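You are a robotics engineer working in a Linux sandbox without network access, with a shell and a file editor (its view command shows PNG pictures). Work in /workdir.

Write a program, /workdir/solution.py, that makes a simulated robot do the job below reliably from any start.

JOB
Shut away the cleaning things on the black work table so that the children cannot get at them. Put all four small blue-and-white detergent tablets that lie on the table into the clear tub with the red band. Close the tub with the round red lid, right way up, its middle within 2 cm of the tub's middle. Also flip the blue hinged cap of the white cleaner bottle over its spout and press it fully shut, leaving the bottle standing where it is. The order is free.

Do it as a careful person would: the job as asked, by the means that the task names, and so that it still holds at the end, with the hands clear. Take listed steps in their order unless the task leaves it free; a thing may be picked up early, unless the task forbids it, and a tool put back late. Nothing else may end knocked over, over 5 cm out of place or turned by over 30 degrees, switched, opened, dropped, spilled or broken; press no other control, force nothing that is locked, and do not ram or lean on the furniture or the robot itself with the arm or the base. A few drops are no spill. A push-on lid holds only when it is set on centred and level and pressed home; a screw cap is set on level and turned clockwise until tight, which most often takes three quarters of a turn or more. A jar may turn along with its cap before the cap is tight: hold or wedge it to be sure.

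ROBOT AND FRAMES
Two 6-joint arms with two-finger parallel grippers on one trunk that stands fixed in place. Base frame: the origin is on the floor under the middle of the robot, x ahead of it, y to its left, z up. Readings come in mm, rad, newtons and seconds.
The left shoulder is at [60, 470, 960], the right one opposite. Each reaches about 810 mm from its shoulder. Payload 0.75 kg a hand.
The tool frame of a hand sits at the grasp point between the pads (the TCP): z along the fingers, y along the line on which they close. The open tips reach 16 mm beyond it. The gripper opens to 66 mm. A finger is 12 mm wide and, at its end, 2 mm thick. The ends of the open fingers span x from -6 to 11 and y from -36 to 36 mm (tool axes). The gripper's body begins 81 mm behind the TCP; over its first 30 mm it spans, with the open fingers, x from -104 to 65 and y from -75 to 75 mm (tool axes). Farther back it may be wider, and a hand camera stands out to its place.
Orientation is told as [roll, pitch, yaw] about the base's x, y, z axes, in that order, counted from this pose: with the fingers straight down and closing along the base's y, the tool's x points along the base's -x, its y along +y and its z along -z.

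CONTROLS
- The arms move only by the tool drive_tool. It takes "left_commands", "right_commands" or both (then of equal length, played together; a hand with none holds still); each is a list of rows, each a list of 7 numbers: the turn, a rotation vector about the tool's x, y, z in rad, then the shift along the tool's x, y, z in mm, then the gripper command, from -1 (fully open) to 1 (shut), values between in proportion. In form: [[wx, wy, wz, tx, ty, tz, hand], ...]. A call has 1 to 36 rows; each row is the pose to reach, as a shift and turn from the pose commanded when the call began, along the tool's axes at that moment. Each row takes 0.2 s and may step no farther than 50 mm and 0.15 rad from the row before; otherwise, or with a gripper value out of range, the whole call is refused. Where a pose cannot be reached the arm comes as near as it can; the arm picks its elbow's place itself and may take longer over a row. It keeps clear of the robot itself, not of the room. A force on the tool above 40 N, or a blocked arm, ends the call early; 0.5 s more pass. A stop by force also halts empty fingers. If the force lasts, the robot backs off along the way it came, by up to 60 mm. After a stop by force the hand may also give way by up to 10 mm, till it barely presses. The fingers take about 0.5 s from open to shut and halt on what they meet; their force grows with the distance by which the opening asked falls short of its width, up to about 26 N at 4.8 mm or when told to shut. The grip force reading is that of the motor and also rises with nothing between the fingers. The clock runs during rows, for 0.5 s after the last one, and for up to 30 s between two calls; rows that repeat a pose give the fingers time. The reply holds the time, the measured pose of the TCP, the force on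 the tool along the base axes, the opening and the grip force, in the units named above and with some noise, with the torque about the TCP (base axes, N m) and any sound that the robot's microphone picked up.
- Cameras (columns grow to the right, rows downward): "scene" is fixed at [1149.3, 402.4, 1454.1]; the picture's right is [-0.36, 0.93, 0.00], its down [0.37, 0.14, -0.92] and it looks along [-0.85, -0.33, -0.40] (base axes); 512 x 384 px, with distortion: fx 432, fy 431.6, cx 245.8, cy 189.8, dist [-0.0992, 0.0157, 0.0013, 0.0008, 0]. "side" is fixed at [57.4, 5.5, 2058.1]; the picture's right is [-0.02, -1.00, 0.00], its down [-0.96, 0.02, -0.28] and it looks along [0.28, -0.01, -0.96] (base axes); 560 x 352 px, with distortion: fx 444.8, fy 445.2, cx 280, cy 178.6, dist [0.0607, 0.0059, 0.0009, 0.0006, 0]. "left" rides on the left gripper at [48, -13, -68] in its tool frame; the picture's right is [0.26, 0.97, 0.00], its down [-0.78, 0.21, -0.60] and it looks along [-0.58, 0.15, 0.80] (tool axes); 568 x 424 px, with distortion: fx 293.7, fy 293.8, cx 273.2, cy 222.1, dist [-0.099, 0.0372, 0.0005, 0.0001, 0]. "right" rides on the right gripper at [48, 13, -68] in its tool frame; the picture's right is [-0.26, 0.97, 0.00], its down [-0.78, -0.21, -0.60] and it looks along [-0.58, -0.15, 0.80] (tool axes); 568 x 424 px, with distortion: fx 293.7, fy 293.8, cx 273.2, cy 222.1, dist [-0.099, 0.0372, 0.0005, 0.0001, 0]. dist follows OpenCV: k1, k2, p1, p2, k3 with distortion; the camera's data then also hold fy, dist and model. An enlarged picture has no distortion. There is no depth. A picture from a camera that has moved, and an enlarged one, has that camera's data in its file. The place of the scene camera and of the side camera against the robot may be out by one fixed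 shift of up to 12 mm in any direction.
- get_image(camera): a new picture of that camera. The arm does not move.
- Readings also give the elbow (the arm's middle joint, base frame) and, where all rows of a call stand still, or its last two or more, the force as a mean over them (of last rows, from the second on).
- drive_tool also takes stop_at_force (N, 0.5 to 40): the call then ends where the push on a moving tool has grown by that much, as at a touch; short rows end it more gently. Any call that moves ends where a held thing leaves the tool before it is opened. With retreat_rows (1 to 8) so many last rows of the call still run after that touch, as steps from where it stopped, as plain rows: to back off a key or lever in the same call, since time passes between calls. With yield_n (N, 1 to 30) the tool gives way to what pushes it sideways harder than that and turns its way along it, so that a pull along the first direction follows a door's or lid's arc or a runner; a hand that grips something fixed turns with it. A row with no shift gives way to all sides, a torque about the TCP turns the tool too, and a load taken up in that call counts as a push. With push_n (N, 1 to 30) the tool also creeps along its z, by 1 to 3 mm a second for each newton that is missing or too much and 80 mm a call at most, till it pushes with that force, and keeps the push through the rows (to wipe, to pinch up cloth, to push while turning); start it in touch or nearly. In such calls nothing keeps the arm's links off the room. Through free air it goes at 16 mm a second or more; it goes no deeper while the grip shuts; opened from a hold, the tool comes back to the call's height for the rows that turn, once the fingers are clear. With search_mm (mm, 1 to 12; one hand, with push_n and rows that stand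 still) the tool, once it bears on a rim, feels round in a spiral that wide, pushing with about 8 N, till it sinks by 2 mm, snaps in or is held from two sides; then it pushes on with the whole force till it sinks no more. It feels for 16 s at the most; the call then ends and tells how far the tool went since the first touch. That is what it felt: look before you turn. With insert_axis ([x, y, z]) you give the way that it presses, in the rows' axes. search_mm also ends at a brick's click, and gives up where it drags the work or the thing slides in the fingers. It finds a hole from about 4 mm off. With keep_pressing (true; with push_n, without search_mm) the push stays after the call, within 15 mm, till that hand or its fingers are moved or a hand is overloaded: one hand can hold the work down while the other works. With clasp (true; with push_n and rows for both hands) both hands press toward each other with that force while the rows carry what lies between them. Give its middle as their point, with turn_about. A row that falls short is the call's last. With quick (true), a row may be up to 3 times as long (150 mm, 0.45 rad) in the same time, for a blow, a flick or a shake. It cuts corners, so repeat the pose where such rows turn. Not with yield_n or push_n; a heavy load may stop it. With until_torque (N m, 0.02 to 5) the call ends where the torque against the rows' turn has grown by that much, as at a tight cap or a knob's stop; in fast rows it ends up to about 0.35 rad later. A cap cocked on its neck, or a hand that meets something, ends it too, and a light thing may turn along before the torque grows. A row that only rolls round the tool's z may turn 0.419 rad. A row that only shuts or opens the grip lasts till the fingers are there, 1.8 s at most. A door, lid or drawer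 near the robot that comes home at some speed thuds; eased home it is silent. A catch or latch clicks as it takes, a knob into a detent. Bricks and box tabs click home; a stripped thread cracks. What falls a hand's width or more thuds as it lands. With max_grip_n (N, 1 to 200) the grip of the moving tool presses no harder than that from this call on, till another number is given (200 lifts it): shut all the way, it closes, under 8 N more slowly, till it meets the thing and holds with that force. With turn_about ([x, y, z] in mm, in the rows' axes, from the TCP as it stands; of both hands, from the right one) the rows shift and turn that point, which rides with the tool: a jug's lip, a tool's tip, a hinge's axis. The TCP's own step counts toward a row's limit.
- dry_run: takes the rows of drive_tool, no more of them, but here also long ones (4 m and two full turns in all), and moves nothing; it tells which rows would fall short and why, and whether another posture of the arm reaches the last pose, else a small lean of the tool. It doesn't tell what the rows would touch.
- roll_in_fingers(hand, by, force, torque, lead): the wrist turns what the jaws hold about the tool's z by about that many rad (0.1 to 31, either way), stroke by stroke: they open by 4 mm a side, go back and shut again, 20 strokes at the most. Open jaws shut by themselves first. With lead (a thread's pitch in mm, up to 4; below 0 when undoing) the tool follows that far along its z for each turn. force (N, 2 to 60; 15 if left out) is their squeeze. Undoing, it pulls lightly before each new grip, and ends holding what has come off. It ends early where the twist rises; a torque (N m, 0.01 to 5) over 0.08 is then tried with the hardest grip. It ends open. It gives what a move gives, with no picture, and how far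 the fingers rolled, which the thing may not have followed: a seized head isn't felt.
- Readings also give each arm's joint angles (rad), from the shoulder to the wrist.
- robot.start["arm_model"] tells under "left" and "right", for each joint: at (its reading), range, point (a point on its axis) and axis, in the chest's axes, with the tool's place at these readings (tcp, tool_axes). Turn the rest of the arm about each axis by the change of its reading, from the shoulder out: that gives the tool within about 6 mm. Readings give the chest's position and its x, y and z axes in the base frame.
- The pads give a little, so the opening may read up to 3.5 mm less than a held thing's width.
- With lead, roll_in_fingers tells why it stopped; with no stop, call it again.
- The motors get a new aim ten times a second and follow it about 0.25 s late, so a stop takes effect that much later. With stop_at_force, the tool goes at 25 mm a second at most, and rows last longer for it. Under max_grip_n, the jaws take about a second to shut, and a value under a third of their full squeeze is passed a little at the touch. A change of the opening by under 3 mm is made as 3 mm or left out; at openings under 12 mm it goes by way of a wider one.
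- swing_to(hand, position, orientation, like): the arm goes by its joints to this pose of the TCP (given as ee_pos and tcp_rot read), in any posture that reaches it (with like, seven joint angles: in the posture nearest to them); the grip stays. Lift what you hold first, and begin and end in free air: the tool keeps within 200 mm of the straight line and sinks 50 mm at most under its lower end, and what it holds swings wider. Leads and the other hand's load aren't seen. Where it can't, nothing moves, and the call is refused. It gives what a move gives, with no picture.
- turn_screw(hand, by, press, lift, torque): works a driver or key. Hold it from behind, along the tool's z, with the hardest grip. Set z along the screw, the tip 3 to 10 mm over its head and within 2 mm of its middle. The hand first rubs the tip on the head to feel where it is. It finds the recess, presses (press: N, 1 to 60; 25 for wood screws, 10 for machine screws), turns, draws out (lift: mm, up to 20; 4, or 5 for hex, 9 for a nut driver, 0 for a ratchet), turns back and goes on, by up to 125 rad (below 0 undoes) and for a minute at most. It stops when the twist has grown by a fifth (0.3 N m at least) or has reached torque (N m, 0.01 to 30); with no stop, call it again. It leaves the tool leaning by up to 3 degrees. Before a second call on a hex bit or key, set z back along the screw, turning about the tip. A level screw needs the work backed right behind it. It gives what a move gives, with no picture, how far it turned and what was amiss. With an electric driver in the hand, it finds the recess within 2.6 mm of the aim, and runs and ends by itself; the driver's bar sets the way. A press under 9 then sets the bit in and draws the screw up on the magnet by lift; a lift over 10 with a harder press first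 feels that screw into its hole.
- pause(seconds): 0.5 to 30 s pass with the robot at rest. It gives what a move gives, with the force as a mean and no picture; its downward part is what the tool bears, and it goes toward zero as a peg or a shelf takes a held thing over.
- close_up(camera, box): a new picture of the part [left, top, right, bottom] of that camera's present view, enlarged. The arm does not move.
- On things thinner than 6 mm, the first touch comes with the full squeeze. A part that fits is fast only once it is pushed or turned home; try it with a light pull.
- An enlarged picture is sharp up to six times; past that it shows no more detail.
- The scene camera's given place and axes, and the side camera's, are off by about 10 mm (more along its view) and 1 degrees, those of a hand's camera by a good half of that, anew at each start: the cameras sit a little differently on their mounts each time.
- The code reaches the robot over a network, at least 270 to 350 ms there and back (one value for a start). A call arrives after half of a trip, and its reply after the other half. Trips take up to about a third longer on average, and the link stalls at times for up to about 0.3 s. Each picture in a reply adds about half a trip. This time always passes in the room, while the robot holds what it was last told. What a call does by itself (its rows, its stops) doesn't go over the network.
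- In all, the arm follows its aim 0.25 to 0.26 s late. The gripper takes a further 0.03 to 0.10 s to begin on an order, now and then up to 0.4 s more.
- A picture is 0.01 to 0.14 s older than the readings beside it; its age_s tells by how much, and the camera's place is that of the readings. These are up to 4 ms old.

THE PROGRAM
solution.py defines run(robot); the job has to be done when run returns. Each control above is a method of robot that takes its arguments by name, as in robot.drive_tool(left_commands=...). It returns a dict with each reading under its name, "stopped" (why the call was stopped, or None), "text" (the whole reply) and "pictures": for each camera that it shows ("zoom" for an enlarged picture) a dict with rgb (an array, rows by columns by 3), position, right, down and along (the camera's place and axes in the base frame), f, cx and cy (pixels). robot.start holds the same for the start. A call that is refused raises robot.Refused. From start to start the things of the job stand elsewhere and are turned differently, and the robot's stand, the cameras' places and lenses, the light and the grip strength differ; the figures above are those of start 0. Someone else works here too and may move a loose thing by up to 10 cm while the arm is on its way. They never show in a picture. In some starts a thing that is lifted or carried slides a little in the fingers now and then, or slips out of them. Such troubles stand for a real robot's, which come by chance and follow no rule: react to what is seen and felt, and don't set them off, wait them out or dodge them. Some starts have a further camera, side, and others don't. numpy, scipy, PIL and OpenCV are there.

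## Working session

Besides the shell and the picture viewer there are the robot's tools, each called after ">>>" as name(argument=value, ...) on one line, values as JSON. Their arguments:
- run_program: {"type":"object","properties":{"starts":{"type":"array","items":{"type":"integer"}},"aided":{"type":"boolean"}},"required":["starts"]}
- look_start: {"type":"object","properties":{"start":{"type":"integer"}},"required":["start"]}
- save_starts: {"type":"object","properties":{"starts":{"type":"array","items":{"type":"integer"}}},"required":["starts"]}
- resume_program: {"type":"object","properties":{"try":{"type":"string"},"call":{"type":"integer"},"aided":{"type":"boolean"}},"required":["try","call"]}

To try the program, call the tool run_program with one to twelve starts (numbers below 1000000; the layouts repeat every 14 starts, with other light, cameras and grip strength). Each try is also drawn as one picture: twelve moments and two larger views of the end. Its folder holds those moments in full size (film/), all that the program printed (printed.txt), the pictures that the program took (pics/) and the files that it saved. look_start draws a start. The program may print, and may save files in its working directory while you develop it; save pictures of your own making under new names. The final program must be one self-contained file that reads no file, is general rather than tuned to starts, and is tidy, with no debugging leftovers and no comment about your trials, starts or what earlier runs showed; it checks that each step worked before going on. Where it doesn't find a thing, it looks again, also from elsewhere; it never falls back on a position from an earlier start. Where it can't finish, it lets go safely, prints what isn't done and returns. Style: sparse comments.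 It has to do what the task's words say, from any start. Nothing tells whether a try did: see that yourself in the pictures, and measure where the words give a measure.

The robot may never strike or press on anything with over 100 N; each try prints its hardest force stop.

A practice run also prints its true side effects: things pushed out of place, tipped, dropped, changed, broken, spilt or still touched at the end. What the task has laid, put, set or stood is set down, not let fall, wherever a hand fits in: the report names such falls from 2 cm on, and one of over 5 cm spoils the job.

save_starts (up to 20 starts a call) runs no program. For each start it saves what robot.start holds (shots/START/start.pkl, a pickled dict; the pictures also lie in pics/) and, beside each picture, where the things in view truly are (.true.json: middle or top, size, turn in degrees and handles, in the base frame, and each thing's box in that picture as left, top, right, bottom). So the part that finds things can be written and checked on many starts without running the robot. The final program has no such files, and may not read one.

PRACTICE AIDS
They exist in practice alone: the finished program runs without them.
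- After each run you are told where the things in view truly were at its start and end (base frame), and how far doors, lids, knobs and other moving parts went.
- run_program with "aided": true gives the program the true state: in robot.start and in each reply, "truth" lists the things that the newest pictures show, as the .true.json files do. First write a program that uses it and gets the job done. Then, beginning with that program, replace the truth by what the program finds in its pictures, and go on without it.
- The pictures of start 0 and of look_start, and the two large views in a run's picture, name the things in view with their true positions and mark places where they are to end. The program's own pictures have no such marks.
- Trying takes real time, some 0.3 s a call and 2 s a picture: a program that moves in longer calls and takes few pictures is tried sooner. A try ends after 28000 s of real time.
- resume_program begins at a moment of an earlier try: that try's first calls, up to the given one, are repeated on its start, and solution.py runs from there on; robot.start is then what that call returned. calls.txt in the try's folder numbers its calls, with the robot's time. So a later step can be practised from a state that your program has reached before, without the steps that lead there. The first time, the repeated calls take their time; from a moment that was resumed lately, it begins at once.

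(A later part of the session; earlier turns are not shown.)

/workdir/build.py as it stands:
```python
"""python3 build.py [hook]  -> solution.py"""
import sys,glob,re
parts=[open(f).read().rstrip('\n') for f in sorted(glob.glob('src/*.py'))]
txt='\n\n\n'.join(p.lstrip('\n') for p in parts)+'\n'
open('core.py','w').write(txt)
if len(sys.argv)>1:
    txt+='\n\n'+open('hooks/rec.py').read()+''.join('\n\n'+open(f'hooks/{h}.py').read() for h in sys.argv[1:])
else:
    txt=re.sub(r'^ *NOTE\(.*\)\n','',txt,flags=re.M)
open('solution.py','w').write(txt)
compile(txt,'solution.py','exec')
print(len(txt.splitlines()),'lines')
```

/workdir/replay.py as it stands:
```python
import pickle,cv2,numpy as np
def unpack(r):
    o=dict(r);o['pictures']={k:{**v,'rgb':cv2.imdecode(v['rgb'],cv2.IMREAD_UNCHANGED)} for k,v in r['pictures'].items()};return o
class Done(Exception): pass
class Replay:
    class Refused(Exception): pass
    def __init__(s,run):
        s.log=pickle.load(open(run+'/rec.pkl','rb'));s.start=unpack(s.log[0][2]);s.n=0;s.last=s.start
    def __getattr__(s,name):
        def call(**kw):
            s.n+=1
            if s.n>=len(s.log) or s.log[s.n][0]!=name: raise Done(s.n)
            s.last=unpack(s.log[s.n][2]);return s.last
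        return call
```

>>> resume_program(try="030_start45", call=233, aided=true)

```text
start 45: the program ran to its end; ended at 784 s after 88 calls; force stops 0; side effects: none; picture: runs/033_start45/film.png
truly, at the start (base frame, mm): detergent tablet middle [402.0, 17.0, 936.0], turned 44.0 degrees; detergent tub middle [589.0, 80.0, 966.0], turned 82.0 degrees; detergent tablet middle [475.0, 67.0, 936.0], turned -12.0 degrees; detergent tablet middle [651.0, 242.0, 936.0], turned 143.0 degrees; detergent tablet middle [358.0, -114.0, 936.0], turned 174.0 degrees; red tub lid middle [437.0, 313.0, 937.0], turned -156.0 degrees; cream cleaner flip lid middle [580.0, -70.0, 1142.0], turned to 150.0 degrees (shut 0.0, open 150.0); brass pestle middle [625.0, 635.0, 998.0], turned -90.0 degrees; sour cherry middle [643.0, 401.0, 942.0], turned -90.0 degrees; sour cherry middle [643.0, 378.0, 942.0], turned -90.0 degrees; saucer middle [655.0, 390.0, 937.0], turned -90.0 degrees; sour cherry middle [666.0, 401.0, 942.0], turned -90.0 degrees; sour cherry middle [666.0, 378.0, 942.0], turned -90.0 degrees; side plate middle [670.0, -455.0, 937.0], turned -90.0 degrees; brass mortar middle [690.0, 540.0, 964.0], turned -90.0 degrees
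truly, at the end (base frame, mm): detergent tablet middle [583.0, 83.0, 974.0], turned -70.0 degrees; detergent tub middle [589.0, 81.0, 966.0], turned 82.0 degrees; detergent tablet middle [621.0, 69.0, 940.0], turned -17.0 degrees; detergent tablet middle [618.0, 68.0, 956.0], turned 163.0 degrees; red tub lid middle [586.0, 80.0, 1012.0], turned -146.0 degrees; cream cleaner flip lid middle [540.0, -70.0, 1138.0], turned to 0.0 degrees (shut 0.0, open 150.0); brass pestle middle [625.0, 635.0, 998.0], turned -90.0 degrees; sour cherry middle [643.0, 401.0, 942.0], turned -90.0 degrees; sour cherry middle [643.0, 378.0, 942.0], turned -90.0 degrees; saucer middle [655.0, 390.0, 937.0], turned -90.0 degrees; sour cherry middle [666.0, 401.0, 942.0], turned -90.0 degrees; sour cherry middle [666.0, 378.0, 942.0], turned -90.0 degrees; brass mortar middle [690.0, 540.0, 964.0], turned -90.0 degrees; side plate middle [670.0, -455.0, 937.0], turned -90.0 degrees
truly, parts that move: cream cleaner flip lid turns from 0 (shut) to 150 (open) degrees: 150 at the start, 0 to 150 on the way, 0 at the end; cherry stoner plunger slides from 0 (shut) to 22 (open) mm: -0 at the start, -0 to -0 on the way, -0 at the end
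Done.
```

```bash
cd /workdir; r=$(ls -d runs/033*); cat $r/notes.txt | head -5; python3 build.py; rm -rf src_v3; cp -r src src_v3; cp solution.py solution_v3.py; grep -c NOTE solution.py; cat smoke.py; python3 smoke.py runs/023_start42
```

```text
  49 check lid [ 0.5 -0.5 -0.6] 1.0 0.42
  52 check lid [0. 0. 0.] 0.0 0.1
  55    again red [ 4.2 -1.3  0. ] 0.96
  61 check lid [-10.9   5.9  -1. ] 0.72 0.65
  71    again red [1.4 0.9 0. ] 0.89
1737 lines
0
import runpy,sys,os
from replay import *
g=runpy.run_path('solution.py');R=Replay(sys.argv[1]);os.chdir('/tmp')
try: g['run'](R)
except Done as e: print('replayed to',e,'of',len(R.log))
replayed to 150 of 198
```

>>> run_program(starts=[54,55,56,57,58,59,60])

```text
start 54: the program ran to its end; ended at 456 s after 194 calls; force stops 1, the hardest at 40 N; side effects: none; picture: runs/034_start54/film.png
truly, at the start (base frame, mm): detergent tablet middle [346.0, 118.0, 936.0], turned -16.0 degrees; detergent tub middle [597.0, 101.0, 966.0], turned 5.0 degrees; detergent tablet middle [345.0, 24.0, 936.0], turned -141.0 degrees; detergent tablet middle [620.0, 215.0, 936.0], turned -156.0 degrees; detergent tablet middle [383.0, -94.0, 936.0], turned 93.0 degrees; red tub lid middle [434.0, 346.0, 937.0], turned 81.0 degrees; cream cleaner flip lid middle [580.0, -70.0, 1142.0], turned to 150.0 degrees (shut 0.0, open 150.0); brass pestle middle [625.0, 635.0, 998.0], turned -90.0 degrees; sour cherry middle [643.0, 401.0, 942.0], turned -90.0 degrees; sour cherry middle [643.0, 378.0, 942.0], turned -90.0 degrees; saucer middle [655.0, 390.0, 937.0], turned -90.0 degrees; sour cherry middle [666.0, 401.0, 942.0], turned -90.0 degrees; side plate middle [670.0, -455.0, 937.0], turned -90.0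 degrees; sour cherry middle [666.0, 378.0, 942.0], turned -90.0 degrees; brass mortar middle [690.0, 540.0, 964.0], turned -90.0 degrees
truly, at the end (base frame, mm): detergent tablet middle [622.0, 75.0, 940.0], turned 114.0 degrees; detergent tub middle [597.0, 101.0, 966.0], turned 6.0 degrees; detergent tablet middle [628.0, 121.0, 940.0], turned 137.0 degrees; detergent tablet middle [626.0, 119.0, 956.0], turned -107.0 degrees; detergent tablet middle [618.0, 80.0, 956.0], turned 111.0 degrees; red tub lid middle [595.0, 100.0, 1012.0], turned 82.0 degrees; cream cleaner flip lid middle [540.0, -70.0, 1138.0], turned to 0.0 degrees (shut 0.0, open 150.0); brass pestle middle [625.0, 635.0, 998.0], turned -90.0 degrees; sour cherry middle [643.0, 401.0, 942.0], turned -90.0 degrees; sour cherry middle [643.0, 378.0, 942.0], turned -90.0 degrees; saucer middle [655.0, 390.0, 937.0], turned -90.0 degrees; sour cherry middle [666.0, 401.0, 942.0], turned -90.0 degrees; sour cherry middle [666.0, 378.0, 942.0], turned -90.0 degrees; side plate middle [670.0, -455.0, 937.0], turned -90.0 degrees; brass mortar middle [690.0, 540.0, 964.0], turned -90.0 degrees
truly, parts that move: cream cleaner flip lid turns from 0 (shut) to 150 (open) degrees: 150 at the start, 0 to 150 on the way, 0 at the end; cherry stoner plunger slides from 0 (shut) to 22 (open) mm: -0 at the start, -0 to -0 on the way, -0 at the end; press lever turns from 0 (shut) to 62 (open) degrees: 0 at the start, 0 to 0 on the way, 0 at the end
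Done.

start 55: the program ran to its end; ended at 449 s after 189 calls; force stops 0; side effects: none; picture: runs/034_start55/film.png
truly, at the start (base frame, mm): detergent tablet middle [300.0, -83.0, 936.0], turned -135.0 degrees; detergent tub middle [520.0, 90.0, 966.0], turned -90.0 degrees; detergent tablet middle [347.0, 123.0, 936.0], turned 23.0 degrees; detergent tablet middle [569.0, 209.0, 936.0], turned 39.0 degrees; detergent tablet middle [301.0, 60.0, 936.0], turned 134.0 degrees; red tub lid middle [336.0, 352.0, 937.0], turned -8.0 degrees; cream cleaner flip lid middle [530.0, -70.0, 1142.0], turned to 150.0 degrees (shut 0.0, open 150.0); brass pestle middle [575.0, 635.0, 998.0], turned -90.0 degrees; sour cherry middle [593.0, 401.0, 942.0], turned -90.0 degrees; sour cherry middle [593.0, 378.0, 942.0], turned -90.0 degrees; saucer middle [605.0, 390.0, 937.0], turned -90.0 degrees; side plate middle [620.0, -455.0, 937.0], turned -90.0 degrees; sour cherry middle [616.0, 401.0, 942.0], turned -90.0 degrees; sour cherry middle [616.0, 378.0, 942.0], turned -90.0 degrees; brass mortar middle [640.0, 540.0, 964.0], turned -90.0 degrees; pomegranate half middle [650.0, -294.0, 947.0], turned -90.0 degrees
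truly, at the end (base frame, mm): detergent tablet middle [540.0, 61.0, 956.0], turned -59.0 degrees; detergent tub middle [520.0, 90.0, 966.0], turned -90.0 degrees; detergent tablet middle [543.0, 102.0, 940.0], turned 92.0 degrees; detergent tablet middle [546.0, 104.0, 956.0], turned 11.0 degrees; detergent tablet middle [533.0, 61.0, 940.0], turned -60.0 degrees; red tub lid middle [519.0, 87.0, 1011.0], turned -7.0 degrees; cream cleaner flip lid middle [490.0, -70.0, 1138.0], turned to 0.0 degrees (shut 0.0, open 150.0); brass pestle middle [575.0, 635.0, 998.0], turned -90.0 degrees; sour cherry middle [593.0, 401.0, 942.0], turned -90.0 degrees; sour cherry middle [593.0, 378.0, 942.0], turned -90.0 degrees; saucer middle [605.0, 390.0, 937.0], turned -90.0 degrees; sour cherry middle [616.0, 401.0, 942.0], turned -90.0 degrees; side plate middle [620.0, -455.0, 937.0], turned -90.0 degrees; sour cherry middle [616.0, 378.0, 942.0], turned -90.0 degrees; brass mortar middle [640.0, 540.0, 964.0], turned -90.0 degrees; pomegranate half middle [650.0, -294.0, 947.0], turned -90.0 degrees
truly, parts that move: cream cleaner flip lid turns from 0 (shut) to 150 (open) degrees: 150 at the start, 0 to 150 on the way, 0 at the end; cherry stoner plunger slides from 0 (shut) to 22 (open) mm: -0 at the start, -0 to -0 on the way, -0 at the end; press lever turns from 0 (shut) to 62 (open) degrees: 0 at the start, 0 to 0 on the way, 0 at the end
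Done.

start 56: the program ran to its end; ended at 458 s after 191 calls; force stops 0; side effects: none; picture: runs/034_start56/film.png
truly, at the start (base frame, mm): detergent tablet middle [339.0, -39.0, 936.0], turned -159.0 degrees; detergent tub middle [519.0, 75.0, 966.0], turned -99.0 degrees; detergent tablet middle [323.0, 107.0, 936.0], turned -94.0 degrees; detergent tablet middle [603.0, 237.0, 936.0], turned -112.0 degrees; detergent tablet middle [380.0, -87.0, 936.0], turned 4.0 degrees; red tub lid middle [407.0, 359.0, 937.0], turned 120.0 degrees; cream cleaner flip lid middle [530.0, -70.0, 1142.0], turned to 150.0 degrees (shut 0.0, open 150.0); brass pestle middle [575.0, 635.0, 998.0], turned -90.0 degrees; sour cherry middle [593.0, 401.0, 942.0], turned -90.0 degrees; sour cherry middle [593.0, 378.0, 942.0], turned -90.0 degrees; saucer middle [605.0, 390.0, 937.0], turned -90.0 degrees; sour cherry middle [616.0, 401.0, 942.0], turned -90.0 degrees; side plate middle [620.0, -455.0, 937.0], turned -90.0 degrees; sour cherry middle [616.0, 378.0, 942.0], turned -90.0 degrees; brass mortar middle [640.0, 540.0, 964.0], turned -90.0 degrees; pomegranate half middle [650.0, -294.0, 947.0], turned -90.0 degrees
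truly, at the end (base frame, mm): detergent tablet middle [551.0, 74.0, 940.0], turned -52.0 degrees; detergent tub middle [520.0, 75.0, 966.0], turned -99.0 degrees; detergent tablet middle [533.0, 46.0, 940.0], turned 119.0 degrees; detergent tablet middle [556.0, 67.0, 956.0], turned 125.0 degrees; detergent tablet middle [539.0, 45.0, 956.0], turned -60.0 degrees; red tub lid middle [517.0, 74.0, 1012.0], turned 120.0 degrees; cream cleaner flip lid middle [490.0, -70.0, 1138.0], turned to 0.0 degrees (shut 0.0, open 150.0); brass pestle middle [575.0, 635.0, 998.0], turned -90.0 degrees; sour cherry middle [593.0, 401.0, 942.0], turned -90.0 degrees; sour cherry middle [593.0, 378.0, 942.0], turned -90.0 degrees; saucer middle [605.0, 390.0, 937.0], turned -90.0 degrees; sour cherry middle [616.0, 401.0, 942.0], turned -90.0 degrees; side plate middle [620.0, -455.0, 937.0], turned -90.0 degrees; sour cherry middle [616.0, 378.0, 942.0], turned -90.0 degrees; brass mortar middle [640.0, 540.0, 964.0], turned -90.0 degrees; pomegranate half middle [650.0, -294.0, 947.0], turned -90.0 degrees
truly, parts that move: cream cleaner flip lid turns from 0 (shut) to 150 (open) degrees: 150 at the start, 0 to 150 on the way, 0 at the end; cherry stoner plunger slides from 0 (shut) to 22 (open) mm: -0 at the start, -0 to -0 on the way, -0 at the end; press lever turns from 0 (shut) to 62 (open) degrees: 0 at the start, 0 to 0 on the way, 0 at the end
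Done.

start 57: the program ran to its end; ended at 481 s after 207 calls; force stops 0; side effects: none; picture: runs/034_start57/film.png
truly, at the start (base frame, mm): detergent tablet middle [432.0, -164.0, 936.0], turned 155.0 degrees; detergent tub middle [501.0, -31.0, 966.0], turned 175.0 degrees; detergent tablet middle [397.0, -94.0, 936.0], turned -58.0 degrees; detergent tablet middle [525.0, 204.0, 936.0], turned -54.0 degrees; detergent tablet middle [344.0, -289.0, 936.0], turned -21.0 degrees; red tub lid middle [360.0, 224.0, 937.0], turned 131.0 degrees; cream cleaner flip lid middle [530.0, -170.0, 1142.0], turned to 150.0 degrees (shut 0.0, open 150.0); brass pestle middle [575.0, 535.0, 998.0], turned -90.0 degrees; cream cleaner middle [490.0, -170.0, 1031.0], turned -90.0 degrees; brass mortar middle [640.0, 440.0, 964.0], turned -90.0 degrees; side plate middle [620.0, -555.0, 937.0], turned -90.0 degrees; sour cherry middle [593.0, 301.0, 942.0], turned -90.0 degrees; sour cherry middle [593.0, 278.0, 942.0], turned -90.0 degrees; tea glass middle [580.0, -240.0, 969.0], turned -90.0 degrees; pomegranate half middle [650.0, -394.0, 947.0], turned -90.0 degrees; saucer middle [605.0, 290.0, 937.0], turned -90.0 degrees
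truly, at the end (base frame, mm): detergent tablet middle [523.0, 6.0, 943.0], turned 147.0 degrees; detergent tub middle [500.0, -26.0, 966.0], turned 171.0 degrees; detergent tablet middle [524.0, -33.0, 956.0], turned -88.0 degrees; detergent tablet middle [498.0, -4.0, 940.0], turned 140.0 degrees; detergent tablet middle [529.0, -35.0, 940.0], turned -179.0 degrees; red tub lid middle [498.0, -27.0, 1012.0], turned 122.0 degrees; cream cleaner flip lid middle [490.0, -170.0, 1138.0], turned to -0.0 degrees (shut 0.0, open 150.0); brass pestle middle [575.0, 535.0, 998.0], turned -90.0 degrees; cream cleaner middle [490.0, -170.0, 1031.0], turned -90.0 degrees; brass mortar middle [640.0, 440.0, 964.0], turned -90.0 degrees; sour cherry middle [593.0, 301.0, 942.0], turned -90.0 degrees; side plate middle [620.0, -555.0, 937.0], turned -90.0 degrees; sour cherry middle [593.0, 278.0, 942.0], turned -90.0 degrees; tea glass middle [580.0, -240.0, 969.0], turned -90.0 degrees; pomegranate half middle [650.0, -394.0, 947.0], turned -90.0 degrees; saucer middle [605.0, 290.0, 937.0], turned -90.0 degrees
truly, parts that move: cream cleaner flip lid turns from 0 (shut) to 150 (open) degrees: 150 at the start, -0 to 150 on the way, -0 at the end; cherry stoner plunger slides from 0 (shut) to 22 (open) mm: -0 at the start, -0 to -0 on the way, -0 at the end; press lever turns from 0 (shut) to 62 (open) degrees: 0 at the start, 0 to 0 on the way, 0 at the end
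Done.

start 58: the program ran to its end; ended at 469 s after 188 calls; force stops 0; side effects: none; picture: runs/034_start58/film.png
truly, at the start (base frame, mm): detergent tablet middle [259.0, 123.0, 936.0], turned 147.0 degrees; detergent tub middle [498.0, 149.0, 966.0], turned -14.0 degrees; detergent tablet middle [288.0, 178.0, 936.0], turned 70.0 degrees; detergent tablet middle [493.0, 335.0, 936.0], turned -114.0 degrees; detergent tablet middle [270.0, -29.0, 936.0], turned -123.0 degrees; red tub lid middle [311.0, 328.0, 937.0], turned -96.0 degrees; cream cleaner flip lid middle [480.0, -20.0, 1142.0], turned to 150.0 degrees (shut 0.0, open 150.0); sour cherry middle [543.0, 451.0, 942.0], turned -90.0 degrees; sour cherry middle [543.0, 428.0, 942.0], turned -90.0 degrees; saucer middle [555.0, 440.0, 937.0], turned -90.0 degrees; sour cherry middle [566.0, 451.0, 942.0], turned -90.0 degrees; sour cherry middle [566.0, 428.0, 942.0], turned -90.0 degrees; side plate middle [570.0, -405.0, 937.0], turned -90.0 degrees; brass pestle middle [525.0, 685.0, 998.0], turned -90.0 degrees; brass mortar middle [590.0, 590.0, 964.0], turned -90.0 degrees; cherry stoner plunger middle [680.0, 430.0, 1071.0], slid to -0.0 (shut 0.0, open 22.0)
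truly, at the end (base frame, mm): detergent tablet middle [492.0, 178.0, 949.0], turned -59.0 degrees; detergent tub middle [499.0, 151.0, 966.0], turned -14.0 degrees; detergent tablet middle [484.0, 143.0, 940.0], turned 174.0 degrees; detergent tablet middle [517.0, 169.0, 940.0], turned -106.0 degrees; detergent tablet middle [518.0, 136.0, 943.0], turned -16.0 degrees; red tub lid middle [498.0, 149.0, 1011.0], turned -97.0 degrees; cream cleaner flip lid middle [440.0, -20.0, 1138.0], turned to -0.0 degrees (shut 0.0, open 150.0); sour cherry middle [543.0, 451.0, 942.0], turned -90.0 degrees; sour cherry middle [543.0, 428.0, 942.0], turned -90.0 degrees; saucer middle [555.0, 440.0, 937.0], turned -90.0 degrees; sour cherry middle [566.0, 451.0, 942.0], turned -90.0 degrees; sour cherry middle [566.0, 428.0, 942.0], turned -90.0 degrees; brass pestle middle [525.0, 685.0, 998.0], turned -90.0 degrees; side plate middle [570.0, -405.0, 937.0], turned -90.0 degrees; brass mortar middle [590.0, 590.0, 964.0], turned -90.0 degrees; cherry stoner plunger middle [680.0, 430.0, 1071.0], slid to -0.0 (shut 0.0, open 22.0)
truly, parts that move: cream cleaner flip lid turns from 0 (shut) to 150 (open) degrees: 150 at the start, 0 to 150 on the way, -0 at the end; cherry stoner plunger slides from 0 (shut) to 22 (open) mm: -0 at the start, -0 to -0 on the way, -0 at the end; press lever turns from 0 (shut) to 62 (open) degrees: 0 at the start, 0 to 0 on the way, 0 at the end
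Done.

start 59: the program ran to its end; ended at 456 s after 184 calls; force stops 0; side effects: none; picture: runs/034_start59/film.png
truly, at the start (base frame, mm): detergent tablet middle [402.0, 17.0, 936.0], turned 44.0 degrees; detergent tub middle [589.0, 80.0, 966.0], turned 82.0 degrees; detergent tablet middle [475.0, 67.0, 936.0], turned -12.0 degrees; detergent tablet middle [651.0, 242.0, 936.0], turned 143.0 degrees; detergent tablet middle [358.0, -114.0, 936.0], turned 174.0 degrees; red tub lid middle [437.0, 313.0, 937.0], turned -156.0 degrees; cream cleaner flip lid middle [580.0, -70.0, 1142.0], turned to 150.0 degrees (shut 0.0, open 150.0); brass pestle middle [625.0, 635.0, 998.0], turned -90.0 degrees; sour cherry middle [643.0, 401.0, 942.0], turned -90.0 degrees; sour cherry middle [643.0, 378.0, 942.0], turned -90.0 degrees; saucer middle [655.0, 390.0, 937.0], turned -90.0 degrees; sour cherry middle [666.0, 401.0, 942.0], turned -90.0 degrees; sour cherry middle [666.0, 378.0, 942.0], turned -90.0 degrees; side plate middle [670.0, -455.0, 937.0], turned -90.0 degrees; brass mortar middle [690.0, 540.0, 964.0], turned -90.0 degrees
truly, at the end (base frame, mm): detergent tablet middle [587.0, 47.0, 940.0], turned 46.0 degrees; detergent tub middle [590.0, 82.0, 966.0], turned 82.0 degrees; detergent tablet middle [619.0, 70.0, 940.0], turned -17.0 degrees; detergent tablet middle [620.0, 68.0, 956.0], turned 163.0 degrees; detergent tablet middle [614.0, 67.0, 972.0], turned 124.0 degrees; red tub lid middle [588.0, 80.0, 1012.0], turned -158.0 degrees; cream cleaner flip lid middle [540.0, -70.0, 1138.0], turned to 0.0 degrees (shut 0.0, open 150.0); brass pestle middle [625.0, 635.0, 998.0], turned -90.0 degrees; sour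 cherry middle [643.0, 401.0, 942.0], turned -90.0 degrees; sour cherry middle [643.0, 378.0, 942.0], turned -90.0 degrees; saucer middle [655.0, 390.0, 937.0], turned -90.0 degrees; sour cherry middle [666.0, 401.0, 942.0], turned -90.0 degrees; sour cherry middle [666.0, 378.0, 942.0], turned -90.0 degrees; side plate middle [670.0, -455.0, 937.0], turned -90.0 degrees; brass mortar middle [690.0, 540.0, 964.0], turned -90.0 degrees
truly, parts that move: cream cleaner flip lid turns from 0 (shut) to 150 (open) degrees: 150 at the start, 0 to 150 on the way, 0 at the end; cherry stoner plunger slides from 0 (shut) to 22 (open) mm: -0 at the start, -0 to -0 on the way, -0 at the end; press lever turns from 0 (shut) to 62 (open) degrees: 0 at the start, 0 to 0 on the way, 0 at the end
Done.

start 60: the program ran to its end; ended at 460 s after 188 calls; force stops 0; side effects: none; picture: runs/034_start60/film.png
truly, at the start (base frame, mm): detergent tablet middle [368.0, -15.0, 936.0], turned -119.0 degrees; detergent tub middle [487.0, 122.0, 966.0], turned -87.0 degrees; detergent tablet middle [285.0, 162.0, 936.0], turned -95.0 degrees; detergent tablet middle [505.0, 256.0, 936.0], turned -49.0 degrees; detergent tablet middle [245.0, -111.0, 936.0], turned -107.0 degrees; red tub lid middle [372.0, 353.0, 937.0], turned 8.0 degrees; cream cleaner flip lid middle [480.0, -70.0, 1142.0], turned to 150.0 degrees (shut 0.0, open 150.0); brass pestle middle [525.0, 635.0, 998.0], turned -90.0 degrees; sour cherry middle [543.0, 401.0, 942.0], turned -90.0 degrees; sour cherry middle [543.0, 378.0, 942.0], turned -90.0 degrees; saucer middle [555.0, 390.0, 937.0], turned -90.0 degrees; side plate middle [570.0, -455.0, 937.0], turned -90.0 degrees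; sour cherry middle [566.0, 401.0, 942.0], turned -90.0 degrees; sour cherry middle [566.0, 378.0, 942.0], turned -90.0 degrees; brass mortar middle [590.0, 540.0, 964.0], turned -90.0 degrees; cherry stoner plunger middle [680.0, 380.0, 1071.0], slid to -0.0 (shut 0.0, open 22.0)
truly, at the end (base frame, mm): detergent tablet middle [482.0, 135.0, 956.0], turned -148.0 degrees; detergent tub middle [487.0, 123.0, 966.0], turned -88.0 degrees; detergent tablet middle [499.0, 105.0, 940.0], turned -149.0 degrees; detergent tablet middle [484.0, 133.0, 940.0], turned -48.0 degrees; detergent tablet middle [507.0, 103.0, 956.0], turned -79.0 degrees; red tub lid middle [485.0, 120.0, 1012.0], turned 9.0 degrees; cream cleaner flip lid middle [440.0, -70.0, 1138.0], turned to 0.0 degrees (shut 0.0, open 150.0); brass pestle middle [525.0, 635.0, 998.0], turned -90.0 degrees; sour cherry middle [543.0, 401.0, 942.0], turned -90.0 degrees; sour cherry middle [543.0, 378.0, 942.0], turned -90.0 degrees; saucer middle [555.0, 390.0, 937.0], turned -90.0 degrees; sour cherry middle [566.0, 401.0, 942.0], turned -90.0 degrees; side plate middle [570.0, -455.0, 937.0], turned -90.0 degrees; sour cherry middle [566.0, 378.0, 942.0], turned -90.0 degrees; brass mortar middle [590.0, 540.0, 964.0], turned -90.0 degrees; cherry stoner plunger middle [680.0, 380.0, 1071.0], slid to -0.0 (shut 0.0, open 22.0)
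truly, parts that move: cream cleaner flip lid turns from 0 (shut) to 150 (open) degrees: 150 at the start, 0 to 150 on the way, 0 at the end; cherry stoner plunger slides from 0 (shut) to 22 (open) mm: -0 at the start, -0 to -0 on the way, -0 at the end; press lever turns from 0 (shut) to 62 (open) degrees: 0 at the start, 0 to 0 on the way, 0 at the end
Done.
```

```bash
cd /workdir; cmp solution.py solution_v3.py && echo "solution.py unchanged"; ls runs | tail -8; ls runs/034_start54; grep -n -i "stop\|force" runs/034_start54/calls.txt | head
```

```text
solution.py unchanged
033_start45
034_start54
034_start55
034_start56
034_start57
034_start58
034_start59
034_start60
calls.txt
film
film.png
pics
printed.txt
solution.py
```

View /workdir/runs/034_start54/film.png

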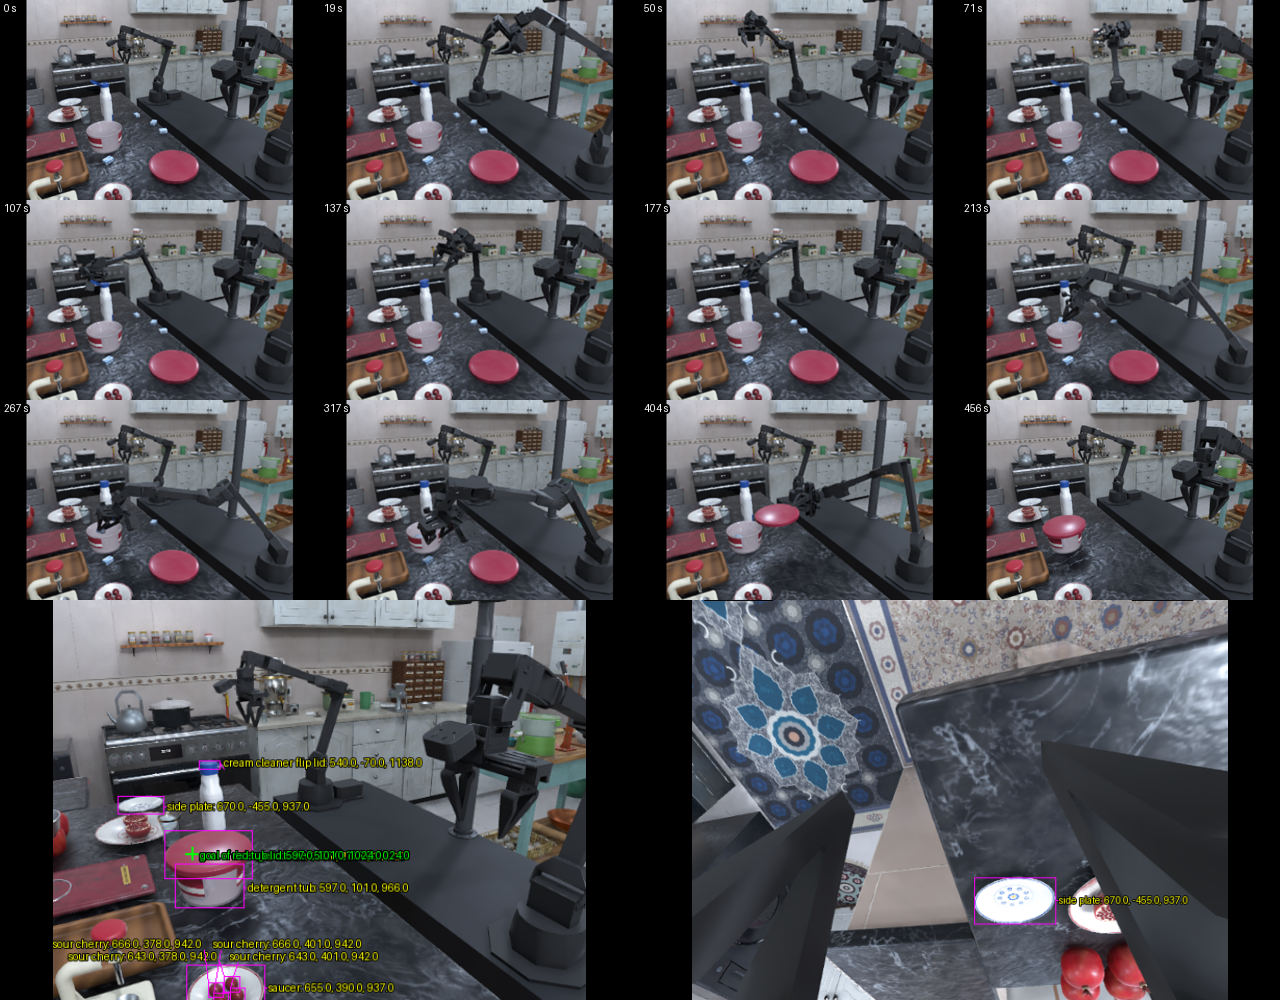

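>>> run_program(starts=[61,62,63,64,65,66,67])

```text
start 61: the program ran to its end; ended at 463 s after 191 calls; force stops 0; side effects: none; picture: runs/035_start61/film.png
truly, at the start (base frame, mm): detergent tablet middle [243.0, 68.0, 936.0], turned 107.0 degrees; detergent tub middle [502.0, 65.0, 966.0], turned -178.0 degrees; detergent tablet middle [238.0, 127.0, 936.0], turned -47.0 degrees; detergent tablet middle [495.0, 192.0, 936.0], turned -6.0 degrees; detergent tablet middle [333.0, -75.0, 936.0], turned 159.0 degrees; red tub lid middle [330.0, 259.0, 937.0], turned -179.0 degrees; cream cleaner flip lid middle [480.0, -70.0, 1142.0], turned to 150.0 degrees (shut 0.0, open 150.0); brass pestle middle [525.0, 635.0, 998.0], turned -90.0 degrees; sour cherry middle [543.0, 401.0, 942.0], turned -90.0 degrees; sour cherry middle [543.0, 378.0, 942.0], turned -90.0 degrees; saucer middle [555.0, 390.0, 937.0], turned -90.0 degrees; sour cherry middle [566.0, 401.0, 942.0], turned -90.0 degrees; side plate middle [570.0, -455.0, 937.0], turned -90.0 degrees; sour cherry middle [566.0, 378.0, 942.0], turned -90.0 degrees; brass mortar middle [590.0, 540.0, 964.0], turned -90.0 degrees; cherry stoner plunger middle [680.0, 380.0, 1071.0], slid to -0.0 (shut 0.0, open 22.0)
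truly, at the end (base frame, mm): detergent tablet middle [532.0, 53.0, 940.0], turned -22.0 degrees; detergent tub middle [502.0, 65.0, 966.0], turned -178.0 degrees; detergent tablet middle [494.0, 34.0, 940.0], turned -78.0 degrees; detergent tablet middle [524.0, 55.0, 956.0], turned 66.0 degrees; detergent tablet middle [499.0, 28.0, 956.0], turned 66.0 degrees; red tub lid middle [501.0, 61.0, 1012.0], turned -177.0 degrees; cream cleaner flip lid middle [440.0, -70.0, 1138.0], turned to 0.0 degrees (shut 0.0, open 150.0); brass pestle middle [525.0, 635.0, 998.0], turned -90.0 degrees; sour cherry middle [543.0, 401.0, 942.0], turned -90.0 degrees; sour cherry middle [543.0, 378.0, 942.0], turned -90.0 degrees; saucer middle [555.0, 390.0, 937.0], turned -90.0 degrees; sour cherry middle [566.0, 401.0, 942.0], turned -90.0 degrees; side plate middle [570.0, -455.0, 937.0], turned -90.0 degrees; sour cherry middle [566.0, 378.0, 942.0], turned -90.0 degrees; brass mortar middle [590.0, 540.0, 964.0], turned -90.0 degrees; cherry stoner plunger middle [680.0, 380.0, 1071.0], slid to -0.0 (shut 0.0, open 22.0)
truly, parts that move: cream cleaner flip lid turns from 0 (shut) to 150 (open) degrees: 150 at the start, 0 to 150 on the way, 0 at the end; cherry stoner plunger slides from 0 (shut) to 22 (open) mm: -0 at the start, -0 to -0 on the way, -0 at the end; press lever turns from 0 (shut) to 62 (open) degrees: 0 at the start, 0 to 0 on the way, 0 at the end
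Done.

start 62: the program ran to its end; ended at 499 s after 206 calls; force stops 0; side effects: none; picture: runs/035_start62/film.png
truly, at the start (base frame, mm): detergent tablet middle [345.0, 175.0, 936.0], turned -29.0 degrees; detergent tub middle [520.0, 140.0, 966.0], turned -90.0 degrees; detergent tablet middle [415.0, 172.0, 936.0], turned -77.0 degrees; detergent tablet middle [542.0, 251.0, 936.0], turned -111.0 degrees; detergent tablet middle [376.0, -145.0, 936.0], turned -2.0 degrees; red tub lid middle [372.0, 424.0, 937.0], turned 18.0 degrees; cream cleaner flip lid middle [530.0, -20.0, 1142.0], turned to 150.0 degrees (shut 0.0, open 150.0); sour cherry middle [593.0, 451.0, 942.0], turned -90.0 degrees; sour cherry middle [593.0, 428.0, 942.0], turned -90.0 degrees; saucer middle [605.0, 440.0, 937.0], turned -90.0 degrees; sour cherry middle [616.0, 451.0, 942.0], turned -90.0 degrees; sour cherry middle [616.0, 428.0, 942.0], turned -90.0 degrees; brass pestle middle [575.0, 685.0, 998.0], turned -90.0 degrees; side plate middle [620.0, -405.0, 937.0], turned -90.0 degrees; brass mortar middle [640.0, 590.0, 964.0], turned -90.0 degrees; cherry stoner plunger middle [730.0, 430.0, 1071.0], slid to -0.0 (shut 0.0, open 22.0)
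truly, at the end (base frame, mm): detergent tablet middle [551.0, 136.0, 940.0], turned 165.0 degrees; detergent tub middle [520.0, 140.0, 966.0], turned -90.0 degrees; detergent tablet middle [555.0, 134.0, 956.0], turned -106.0 degrees; detergent tablet middle [503.0, 114.0, 940.0], turned -8.0 degrees; detergent tablet middle [504.0, 117.0, 956.0], turned 85.0 degrees; red tub lid middle [518.0, 138.0, 1012.0], turned 17.0 degrees; cream cleaner flip lid middle [490.0, -20.0, 1138.0], turned to 0.0 degrees (shut 0.0, open 150.0); sour cherry middle [593.0, 451.0, 942.0], turned -90.0 degrees; sour cherry middle [593.0, 428.0, 942.0], turned -90.0 degrees; saucer middle [605.0, 440.0, 937.0], turned -90.0 degrees; sour cherry middle [616.0, 451.0, 942.0], turned -90.0 degrees; sour cherry middle [616.0, 428.0, 942.0], turned -90.0 degrees; brass pestle middle [575.0, 685.0, 998.0], turned -90.0 degrees; side plate middle [620.0, -405.0, 937.0], turned -90.0 degrees; brass mortar middle [640.0, 590.0, 964.0], turned -90.0 degrees; cherry stoner plunger middle [730.0, 430.0, 1071.0], slid to -0.0 (shut 0.0, open 22.0)
truly, parts that move: cream cleaner flip lid turns from 0 (shut) to 150 (open) degrees: 150 at the start, 0 to 150 on the way, 0 at the end; cherry stoner plunger slides from 0 (shut) to 22 (open) mm: -0 at the start, -0 to -0 on the way, -0 at the end; press lever turns from 0 (shut) to 62 (open) degrees: 0 at the start, 0 to 0 on the way, 0 at the end
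Done.

start 63: the program ran to its end; ended at 563 s after 238 calls; force stops 0; side effects: none; picture: runs/035_start63/film.png
truly, at the start (base frame, mm): detergent tablet middle [399.0, 51.0, 936.0], turned 152.0 degrees; detergent tub middle [524.0, 172.0, 966.0], turned 23.0 degrees; detergent tablet middle [400.0, 110.0, 936.0], turned 145.0 degrees; detergent tablet middle [548.0, 363.0, 936.0], turned -124.0 degrees; detergent tablet middle [453.0, -63.0, 936.0], turned 96.0 degrees; red tub lid middle [386.0, 420.0, 937.0], turned 131.0 degrees; cream cleaner flip lid middle [530.0, 30.0, 1142.0], turned to 150.0 degrees (shut 0.0, open 150.0); sour cherry middle [593.0, 478.0, 942.0], turned -90.0 degrees; sour cherry middle [593.0, 501.0, 942.0], turned -90.0 degrees; saucer middle [605.0, 490.0, 937.0], turned -90.0 degrees; sour cherry middle [616.0, 478.0, 942.0], turned -90.0 degrees; sour cherry middle [616.0, 501.0, 942.0], turned -90.0 degrees; side plate middle [620.0, -355.0, 937.0], turned -90.0 degrees; brass pestle middle [575.0, 735.0, 998.0], turned -90.0 degrees; brass mortar middle [640.0, 640.0, 964.0], turned -90.0 degrees; cherry stoner plunger middle [730.0, 480.0, 1071.0], slid to -0.0 (shut 0.0, open 22.0)
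truly, at the end (base frame, mm): detergent tablet middle [538.0, 148.0, 956.0], turned 108.0 degrees; detergent tub middle [524.0, 172.0, 966.0], turned 23.0 degrees; detergent tablet middle [517.0, 185.0, 940.0], turned 140.0 degrees; detergent tablet middle [537.0, 154.0, 940.0], turned 58.0 degrees; detergent tablet middle [554.0, 176.0, 943.0], turned -49.0 degrees; red tub lid middle [522.0, 169.0, 1012.0], turned 134.0 degrees; cream cleaner flip lid middle [490.0, 30.0, 1138.0], turned to 0.0 degrees (shut 0.0, open 150.0); sour cherry middle [593.0, 478.0, 942.0], turned -90.0 degrees; sour cherry middle [593.0, 501.0, 942.0], turned -90.0 degrees; saucer middle [605.0, 490.0, 937.0], turned -90.0 degrees; sour cherry middle [616.0, 478.0, 942.0], turned -90.0 degrees; sour cherry middle [616.0, 501.0, 942.0], turned -90.0 degrees; side plate middle [620.0, -355.0, 937.0], turned -90.0 degrees; brass pestle middle [575.0, 735.0, 998.0], turned -90.0 degrees; brass mortar middle [640.0, 640.0, 964.0], turned -90.0 degrees; cherry stoner plunger middle [730.0, 480.0, 1071.0], slid to -0.0 (shut 0.0, open 22.0)
truly, parts that move: cream cleaner flip lid turns from 0 (shut) to 150 (open) degrees: 150 at the start, 0 to 150 on the way, 0 at the end; cherry stoner plunger slides from 0 (shut) to 22 (open) mm: -0 at the start, -0 to -0 on the way, -0 at the end; press lever turns from 0 (shut) to 62 (open) degrees: 0 at the start, 0 to 0 on the way, 0 at the end
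Setback: the lid is not where it was.
Done.

start 64: the program ran to its end; ended at 461 s after 195 calls; force stops 0; side effects: none; picture: runs/035_start64/film.png
truly, at the start (base frame, mm): detergent tablet middle [351.0, 64.0, 936.0], turned -102.0 degrees; detergent tub middle [475.0, 83.0, 966.0], turned 1.0 degrees; detergent tablet middle [322.0, 143.0, 936.0], turned -98.0 degrees; detergent tablet middle [572.0, 266.0, 936.0], turned -7.0 degrees; detergent tablet middle [342.0, -75.0, 936.0], turned -110.0 degrees; red tub lid middle [375.0, 317.0, 937.0], turned -114.0 degrees; cream cleaner flip lid middle [530.0, -70.0, 1142.0], turned to 150.0 degrees (shut 0.0, open 150.0); brass pestle middle [575.0, 635.0, 998.0], turned -90.0 degrees; sour cherry middle [593.0, 401.0, 942.0], turned -90.0 degrees; sour cherry middle [593.0, 378.0, 942.0], turned -90.0 degrees; saucer middle [605.0, 390.0, 937.0], turned -90.0 degrees; side plate middle [620.0, -455.0, 937.0], turned -90.0 degrees; sour cherry middle [616.0, 401.0, 942.0], turned -90.0 degrees; sour cherry middle [616.0, 378.0, 942.0], turned -90.0 degrees; brass mortar middle [640.0, 540.0, 964.0], turned -90.0 degrees; pomegranate half middle [650.0, -294.0, 947.0], turned -90.0 degrees
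truly, at the end (base frame, mm): detergent tablet middle [470.0, 66.0, 956.0], turned 106.0 degrees; detergent tub middle [475.0, 83.0, 966.0], turned 1.0 degrees; detergent tablet middle [471.0, 66.0, 940.0], turned 27.0 degrees; detergent tablet middle [508.0, 95.0, 940.0], turned -161.0 degrees; detergent tablet middle [504.0, 97.0, 956.0], turned -2.0 degrees; red tub lid middle [472.0, 80.0, 1012.0], turned -114.0 degrees; cream cleaner flip lid middle [490.0, -70.0, 1138.0], turned to -0.0 degrees (shut 0.0, open 150.0); sour cherry middle [593.0, 401.0, 942.0], turned -90.0 degrees; sour cherry middle [593.0, 378.0, 942.0], turned -90.0 degrees; saucer middle [605.0, 390.0, 937.0], turned -90.0 degrees; sour cherry middle [616.0, 401.0, 942.0], turned -90.0 degrees; side plate middle [620.0, -455.0, 937.0], turned -90.0 degrees; sour cherry middle [616.0, 378.0, 942.0], turned -90.0 degrees; brass mortar middle [640.0, 540.0, 964.0], turned -90.0 degrees; pomegranate half middle [650.0, -294.0, 947.0], turned -90.0 degrees; cherry stoner plunger middle [730.0, 380.0, 1071.0], slid to -0.0 (shut 0.0, open 22.0)
truly, parts that move: cream cleaner flip lid turns from 0 (shut) to 150 (open) degrees: 150 at the start, -0 to 150 on the way, -0 at the end; cherry stoner plunger slides from 0 (shut) to 22 (open) mm: -0 at the start, -0 to -0 on the way, -0 at the end; press lever turns from 0 (shut) to 62 (open) degrees: 0 at the start, 0 to 0 on the way, 0 at the end
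Done.

start 65: the program ran to its end; ended at 443 s after 187 calls; force stops 0; side effects: none; picture: runs/035_start65/film.png
truly, at the start (base frame, mm): detergent tablet middle [332.0, 15.0, 936.0], turned -20.0 degrees; detergent tub middle [558.0, 65.0, 966.0], turned 176.0 degrees; detergent tablet middle [372.0, 147.0, 936.0], turned 97.0 degrees; detergent tablet middle [607.0, 295.0, 936.0], turned 56.0 degrees; detergent tablet middle [332.0, -34.0, 936.0], turned 74.0 degrees; red tub lid middle [415.0, 310.0, 937.0], turned 152.0 degrees; cream cleaner flip lid middle [530.0, -70.0, 1142.0], turned to 150.0 degrees (shut 0.0, open 150.0); brass pestle middle [575.0, 635.0, 998.0], turned -90.0 degrees; sour cherry middle [593.0, 401.0, 942.0], turned -90.0 degrees; sour cherry middle [593.0, 378.0, 942.0], turned -90.0 degrees; saucer middle [605.0, 390.0, 937.0], turned -90.0 degrees; side plate middle [620.0, -455.0, 937.0], turned -90.0 degrees; sour cherry middle [616.0, 401.0, 942.0], turned -90.0 degrees; sour cherry middle [616.0, 378.0, 942.0], turned -90.0 degrees; brass mortar middle [640.0, 540.0, 964.0], turned -90.0 degrees; pomegranate half middle [650.0, -294.0, 947.0], turned -90.0 degrees
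truly, at the end (base frame, mm): detergent tablet middle [542.0, 34.0, 940.0], turned -11.0 degrees; detergent tub middle [557.0, 65.0, 966.0], turned 176.0 degrees; detergent tablet middle [574.0, 58.0, 940.0], turned -19.0 degrees; detergent tablet middle [530.0, 36.0, 956.0], turned -30.0 degrees; detergent tablet middle [568.0, 59.0, 956.0], turned 122.0 degrees; red tub lid middle [554.0, 63.0, 1012.0], turned 150.0 degrees; cream cleaner flip lid middle [490.0, -70.0, 1138.0], turned to -0.0 degrees (shut 0.0, open 150.0); brass pestle middle [575.0, 635.0, 998.0], turned -90.0 degrees; sour cherry middle [593.0, 401.0, 942.0], turned -90.0 degrees; sour cherry middle [593.0, 378.0, 942.0], turned -90.0 degrees; saucer middle [605.0, 390.0, 937.0], turned -90.0 degrees; sour cherry middle [616.0, 401.0, 942.0], turned -90.0 degrees; side plate middle [620.0, -455.0, 937.0], turned -90.0 degrees; sour cherry middle [616.0, 378.0, 942.0], turned -90.0 degrees; brass mortar middle [640.0, 540.0, 964.0], turned -90.0 degrees; pomegranate half middle [650.0, -294.0, 947.0], turned -90.0 degrees
truly, parts that move: cream cleaner flip lid turns from 0 (shut) to 150 (open) degrees: 150 at the start, -0 to 150 on the way, -0 at the end; cherry stoner plunger slides from 0 (shut) to 22 (open) mm: -0 at the start, -0 to -0 on the way, -0 at the end; press lever turns from 0 (shut) to 62 (open) degrees: 0 at the start, 0 to 0 on the way, 0 at the end
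Done.

start 66: the program ran to its end; ended at 458 s after 195 calls; force stops 3, the hardest at 40 N; side effects: none; picture: runs/035_start66/film.png
truly, at the start (base frame, mm): detergent tablet middle [314.0, 113.0, 936.0], turned 82.0 degrees; detergent tub middle [512.0, 83.0, 966.0], turned 6.0 degrees; detergent tablet middle [399.0, 138.0, 936.0], turned 4.0 degrees; detergent tablet middle [604.0, 219.0, 936.0], turned 176.0 degrees; detergent tablet middle [315.0, 63.0, 936.0], turned -87.0 degrees; red tub lid middle [361.0, 280.0, 937.0], turned -5.0 degrees; cream cleaner flip lid middle [530.0, -70.0, 1142.0], turned to 150.0 degrees (shut 0.0, open 150.0); brass pestle middle [575.0, 635.0, 998.0], turned -90.0 degrees; sour cherry middle [593.0, 401.0, 942.0], turned -90.0 degrees; sour cherry middle [593.0, 378.0, 942.0], turned -90.0 degrees; saucer middle [605.0, 390.0, 937.0], turned -90.0 degrees; side plate middle [620.0, -455.0, 937.0], turned -90.0 degrees; sour cherry middle [616.0, 401.0, 942.0], turned -90.0 degrees; sour cherry middle [616.0, 378.0, 942.0], turned -90.0 degrees; brass mortar middle [640.0, 540.0, 964.0], turned -90.0 degrees; pomegranate half middle [650.0, -294.0, 947.0], turned -90.0 degrees
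truly, at the end (base frame, mm): detergent tablet middle [541.0, 94.0, 940.0], turned -149.0 degrees; detergent tub middle [513.0, 83.0, 966.0], turned 6.0 degrees; detergent tablet middle [524.0, 54.0, 956.0], turned -61.0 degrees; detergent tablet middle [544.0, 99.0, 956.0], turned 123.0 degrees; detergent tablet middle [523.0, 55.0, 940.0], turned 120.0 degrees; red tub lid middle [511.0, 80.0, 1012.0], turned -5.0 degrees; cream cleaner flip lid middle [490.0, -70.0, 1138.0], turned to -0.0 degrees (shut 0.0, open 150.0); brass pestle middle [575.0, 635.0, 998.0], turned -90.0 degrees; sour cherry middle [593.0, 401.0, 942.0], turned -90.0 degrees; sour cherry middle [593.0, 378.0, 942.0], turned -90.0 degrees; saucer middle [605.0, 390.0, 937.0], turned -90.0 degrees; sour cherry middle [616.0, 401.0, 942.0], turned -90.0 degrees; side plate middle [620.0, -455.0, 937.0], turned -90.0 degrees; sour cherry middle [616.0, 378.0, 942.0], turned -90.0 degrees; brass mortar middle [640.0, 540.0, 964.0], turned -90.0 degrees; pomegranate half middle [650.0, -294.0, 947.0], turned -90.0 degrees
truly, parts that move: cream cleaner flip lid turns from 0 (shut) to 150 (open) degrees: 150 at the start, -0 to 150 on the way, -0 at the end; cherry stoner plunger slides from 0 (shut) to 22 (open) mm: -0 at the start, -0 to -0 on the way, -0 at the end; press lever turns from 0 (shut) to 62 (open) degrees: 0 at the start, 0 to 0 on the way, 0 at the end
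Done.

start 67: the program ran to its end; ended at 451 s after 189 calls; force stops 0; side effects: none; picture: runs/035_start67/film.png
truly, at the start (base frame, mm): detergent tablet middle [314.0, 205.0, 936.0], turned 62.0 degrees; detergent tub middle [442.0, 121.0, 966.0], turned -109.0 degrees; detergent tablet middle [247.0, 261.0, 936.0], turned 162.0 degrees; detergent tablet middle [559.0, 264.0, 936.0], turned -44.0 degrees; detergent tablet middle [302.0, -125.0, 936.0], turned 117.0 degrees; red tub lid middle [309.0, 414.0, 937.0], turned -56.0 degrees; cream cleaner flip lid middle [480.0, -20.0, 1142.0], turned to 150.0 degrees (shut 0.0, open 150.0); sour cherry middle [543.0, 451.0, 942.0], turned -90.0 degrees; sour cherry middle [543.0, 428.0, 942.0], turned -90.0 degrees; saucer middle [555.0, 440.0, 937.0], turned -90.0 degrees; sour cherry middle [566.0, 451.0, 942.0], turned -90.0 degrees; sour cherry middle [566.0, 428.0, 942.0], turned -90.0 degrees; brass pestle middle [525.0, 685.0, 998.0], turned -90.0 degrees; side plate middle [570.0, -405.0, 937.0], turned -90.0 degrees; brass mortar middle [590.0, 590.0, 964.0], turned -90.0 degrees; cherry stoner plunger middle [680.0, 430.0, 1071.0], slid to -0.0 (shut 0.0, open 22.0)
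truly, at the end (base frame, mm): detergent tablet middle [455.0, 97.0, 940.0], turned 119.0 degrees; detergent tub middle [442.0, 121.0, 966.0], turned -109.0 degrees; detergent tablet middle [436.0, 133.0, 940.0], turned -71.0 degrees; detergent tablet middle [470.0, 146.0, 950.0], turned -141.0 degrees; detergent tablet middle [454.0, 93.0, 956.0], turned 139.0 degrees; red tub lid middle [441.0, 119.0, 1011.0], turned -56.0 degrees; cream cleaner flip lid middle [440.0, -20.0, 1138.0], turned to -0.0 degrees (shut 0.0, open 150.0); sour cherry middle [543.0, 451.0, 942.0], turned -90.0 degrees; sour cherry middle [543.0, 428.0, 942.0], turned -90.0 degrees; saucer middle [555.0, 440.0, 937.0], turned -90.0 degrees; sour cherry middle [566.0, 451.0, 942.0], turned -90.0 degrees; sour cherry middle [566.0, 428.0, 942.0], turned -90.0 degrees; brass pestle middle [525.0, 685.0, 998.0], turned -90.0 degrees; side plate middle [570.0, -405.0, 937.0], turned -90.0 degrees; brass mortar middle [590.0, 590.0, 964.0], turned -90.0 degrees; cherry stoner plunger middle [680.0, 430.0, 1071.0], slid to -0.0 (shut 0.0, open 22.0)
truly, parts that move: cream cleaner flip lid turns from 0 (shut) to 150 (open) degrees: 150 at the start, -0 to 150 on the way, -0 at the end; cherry stoner plunger slides from 0 (shut) to 22 (open) mm: -0 at the start, -0 to -0 on the way, -0 at the end; press lever turns from 0 (shut) to 62 (open) degrees: 0 at the start, 0 to 0 on the way, 0 at the end
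Done.
```

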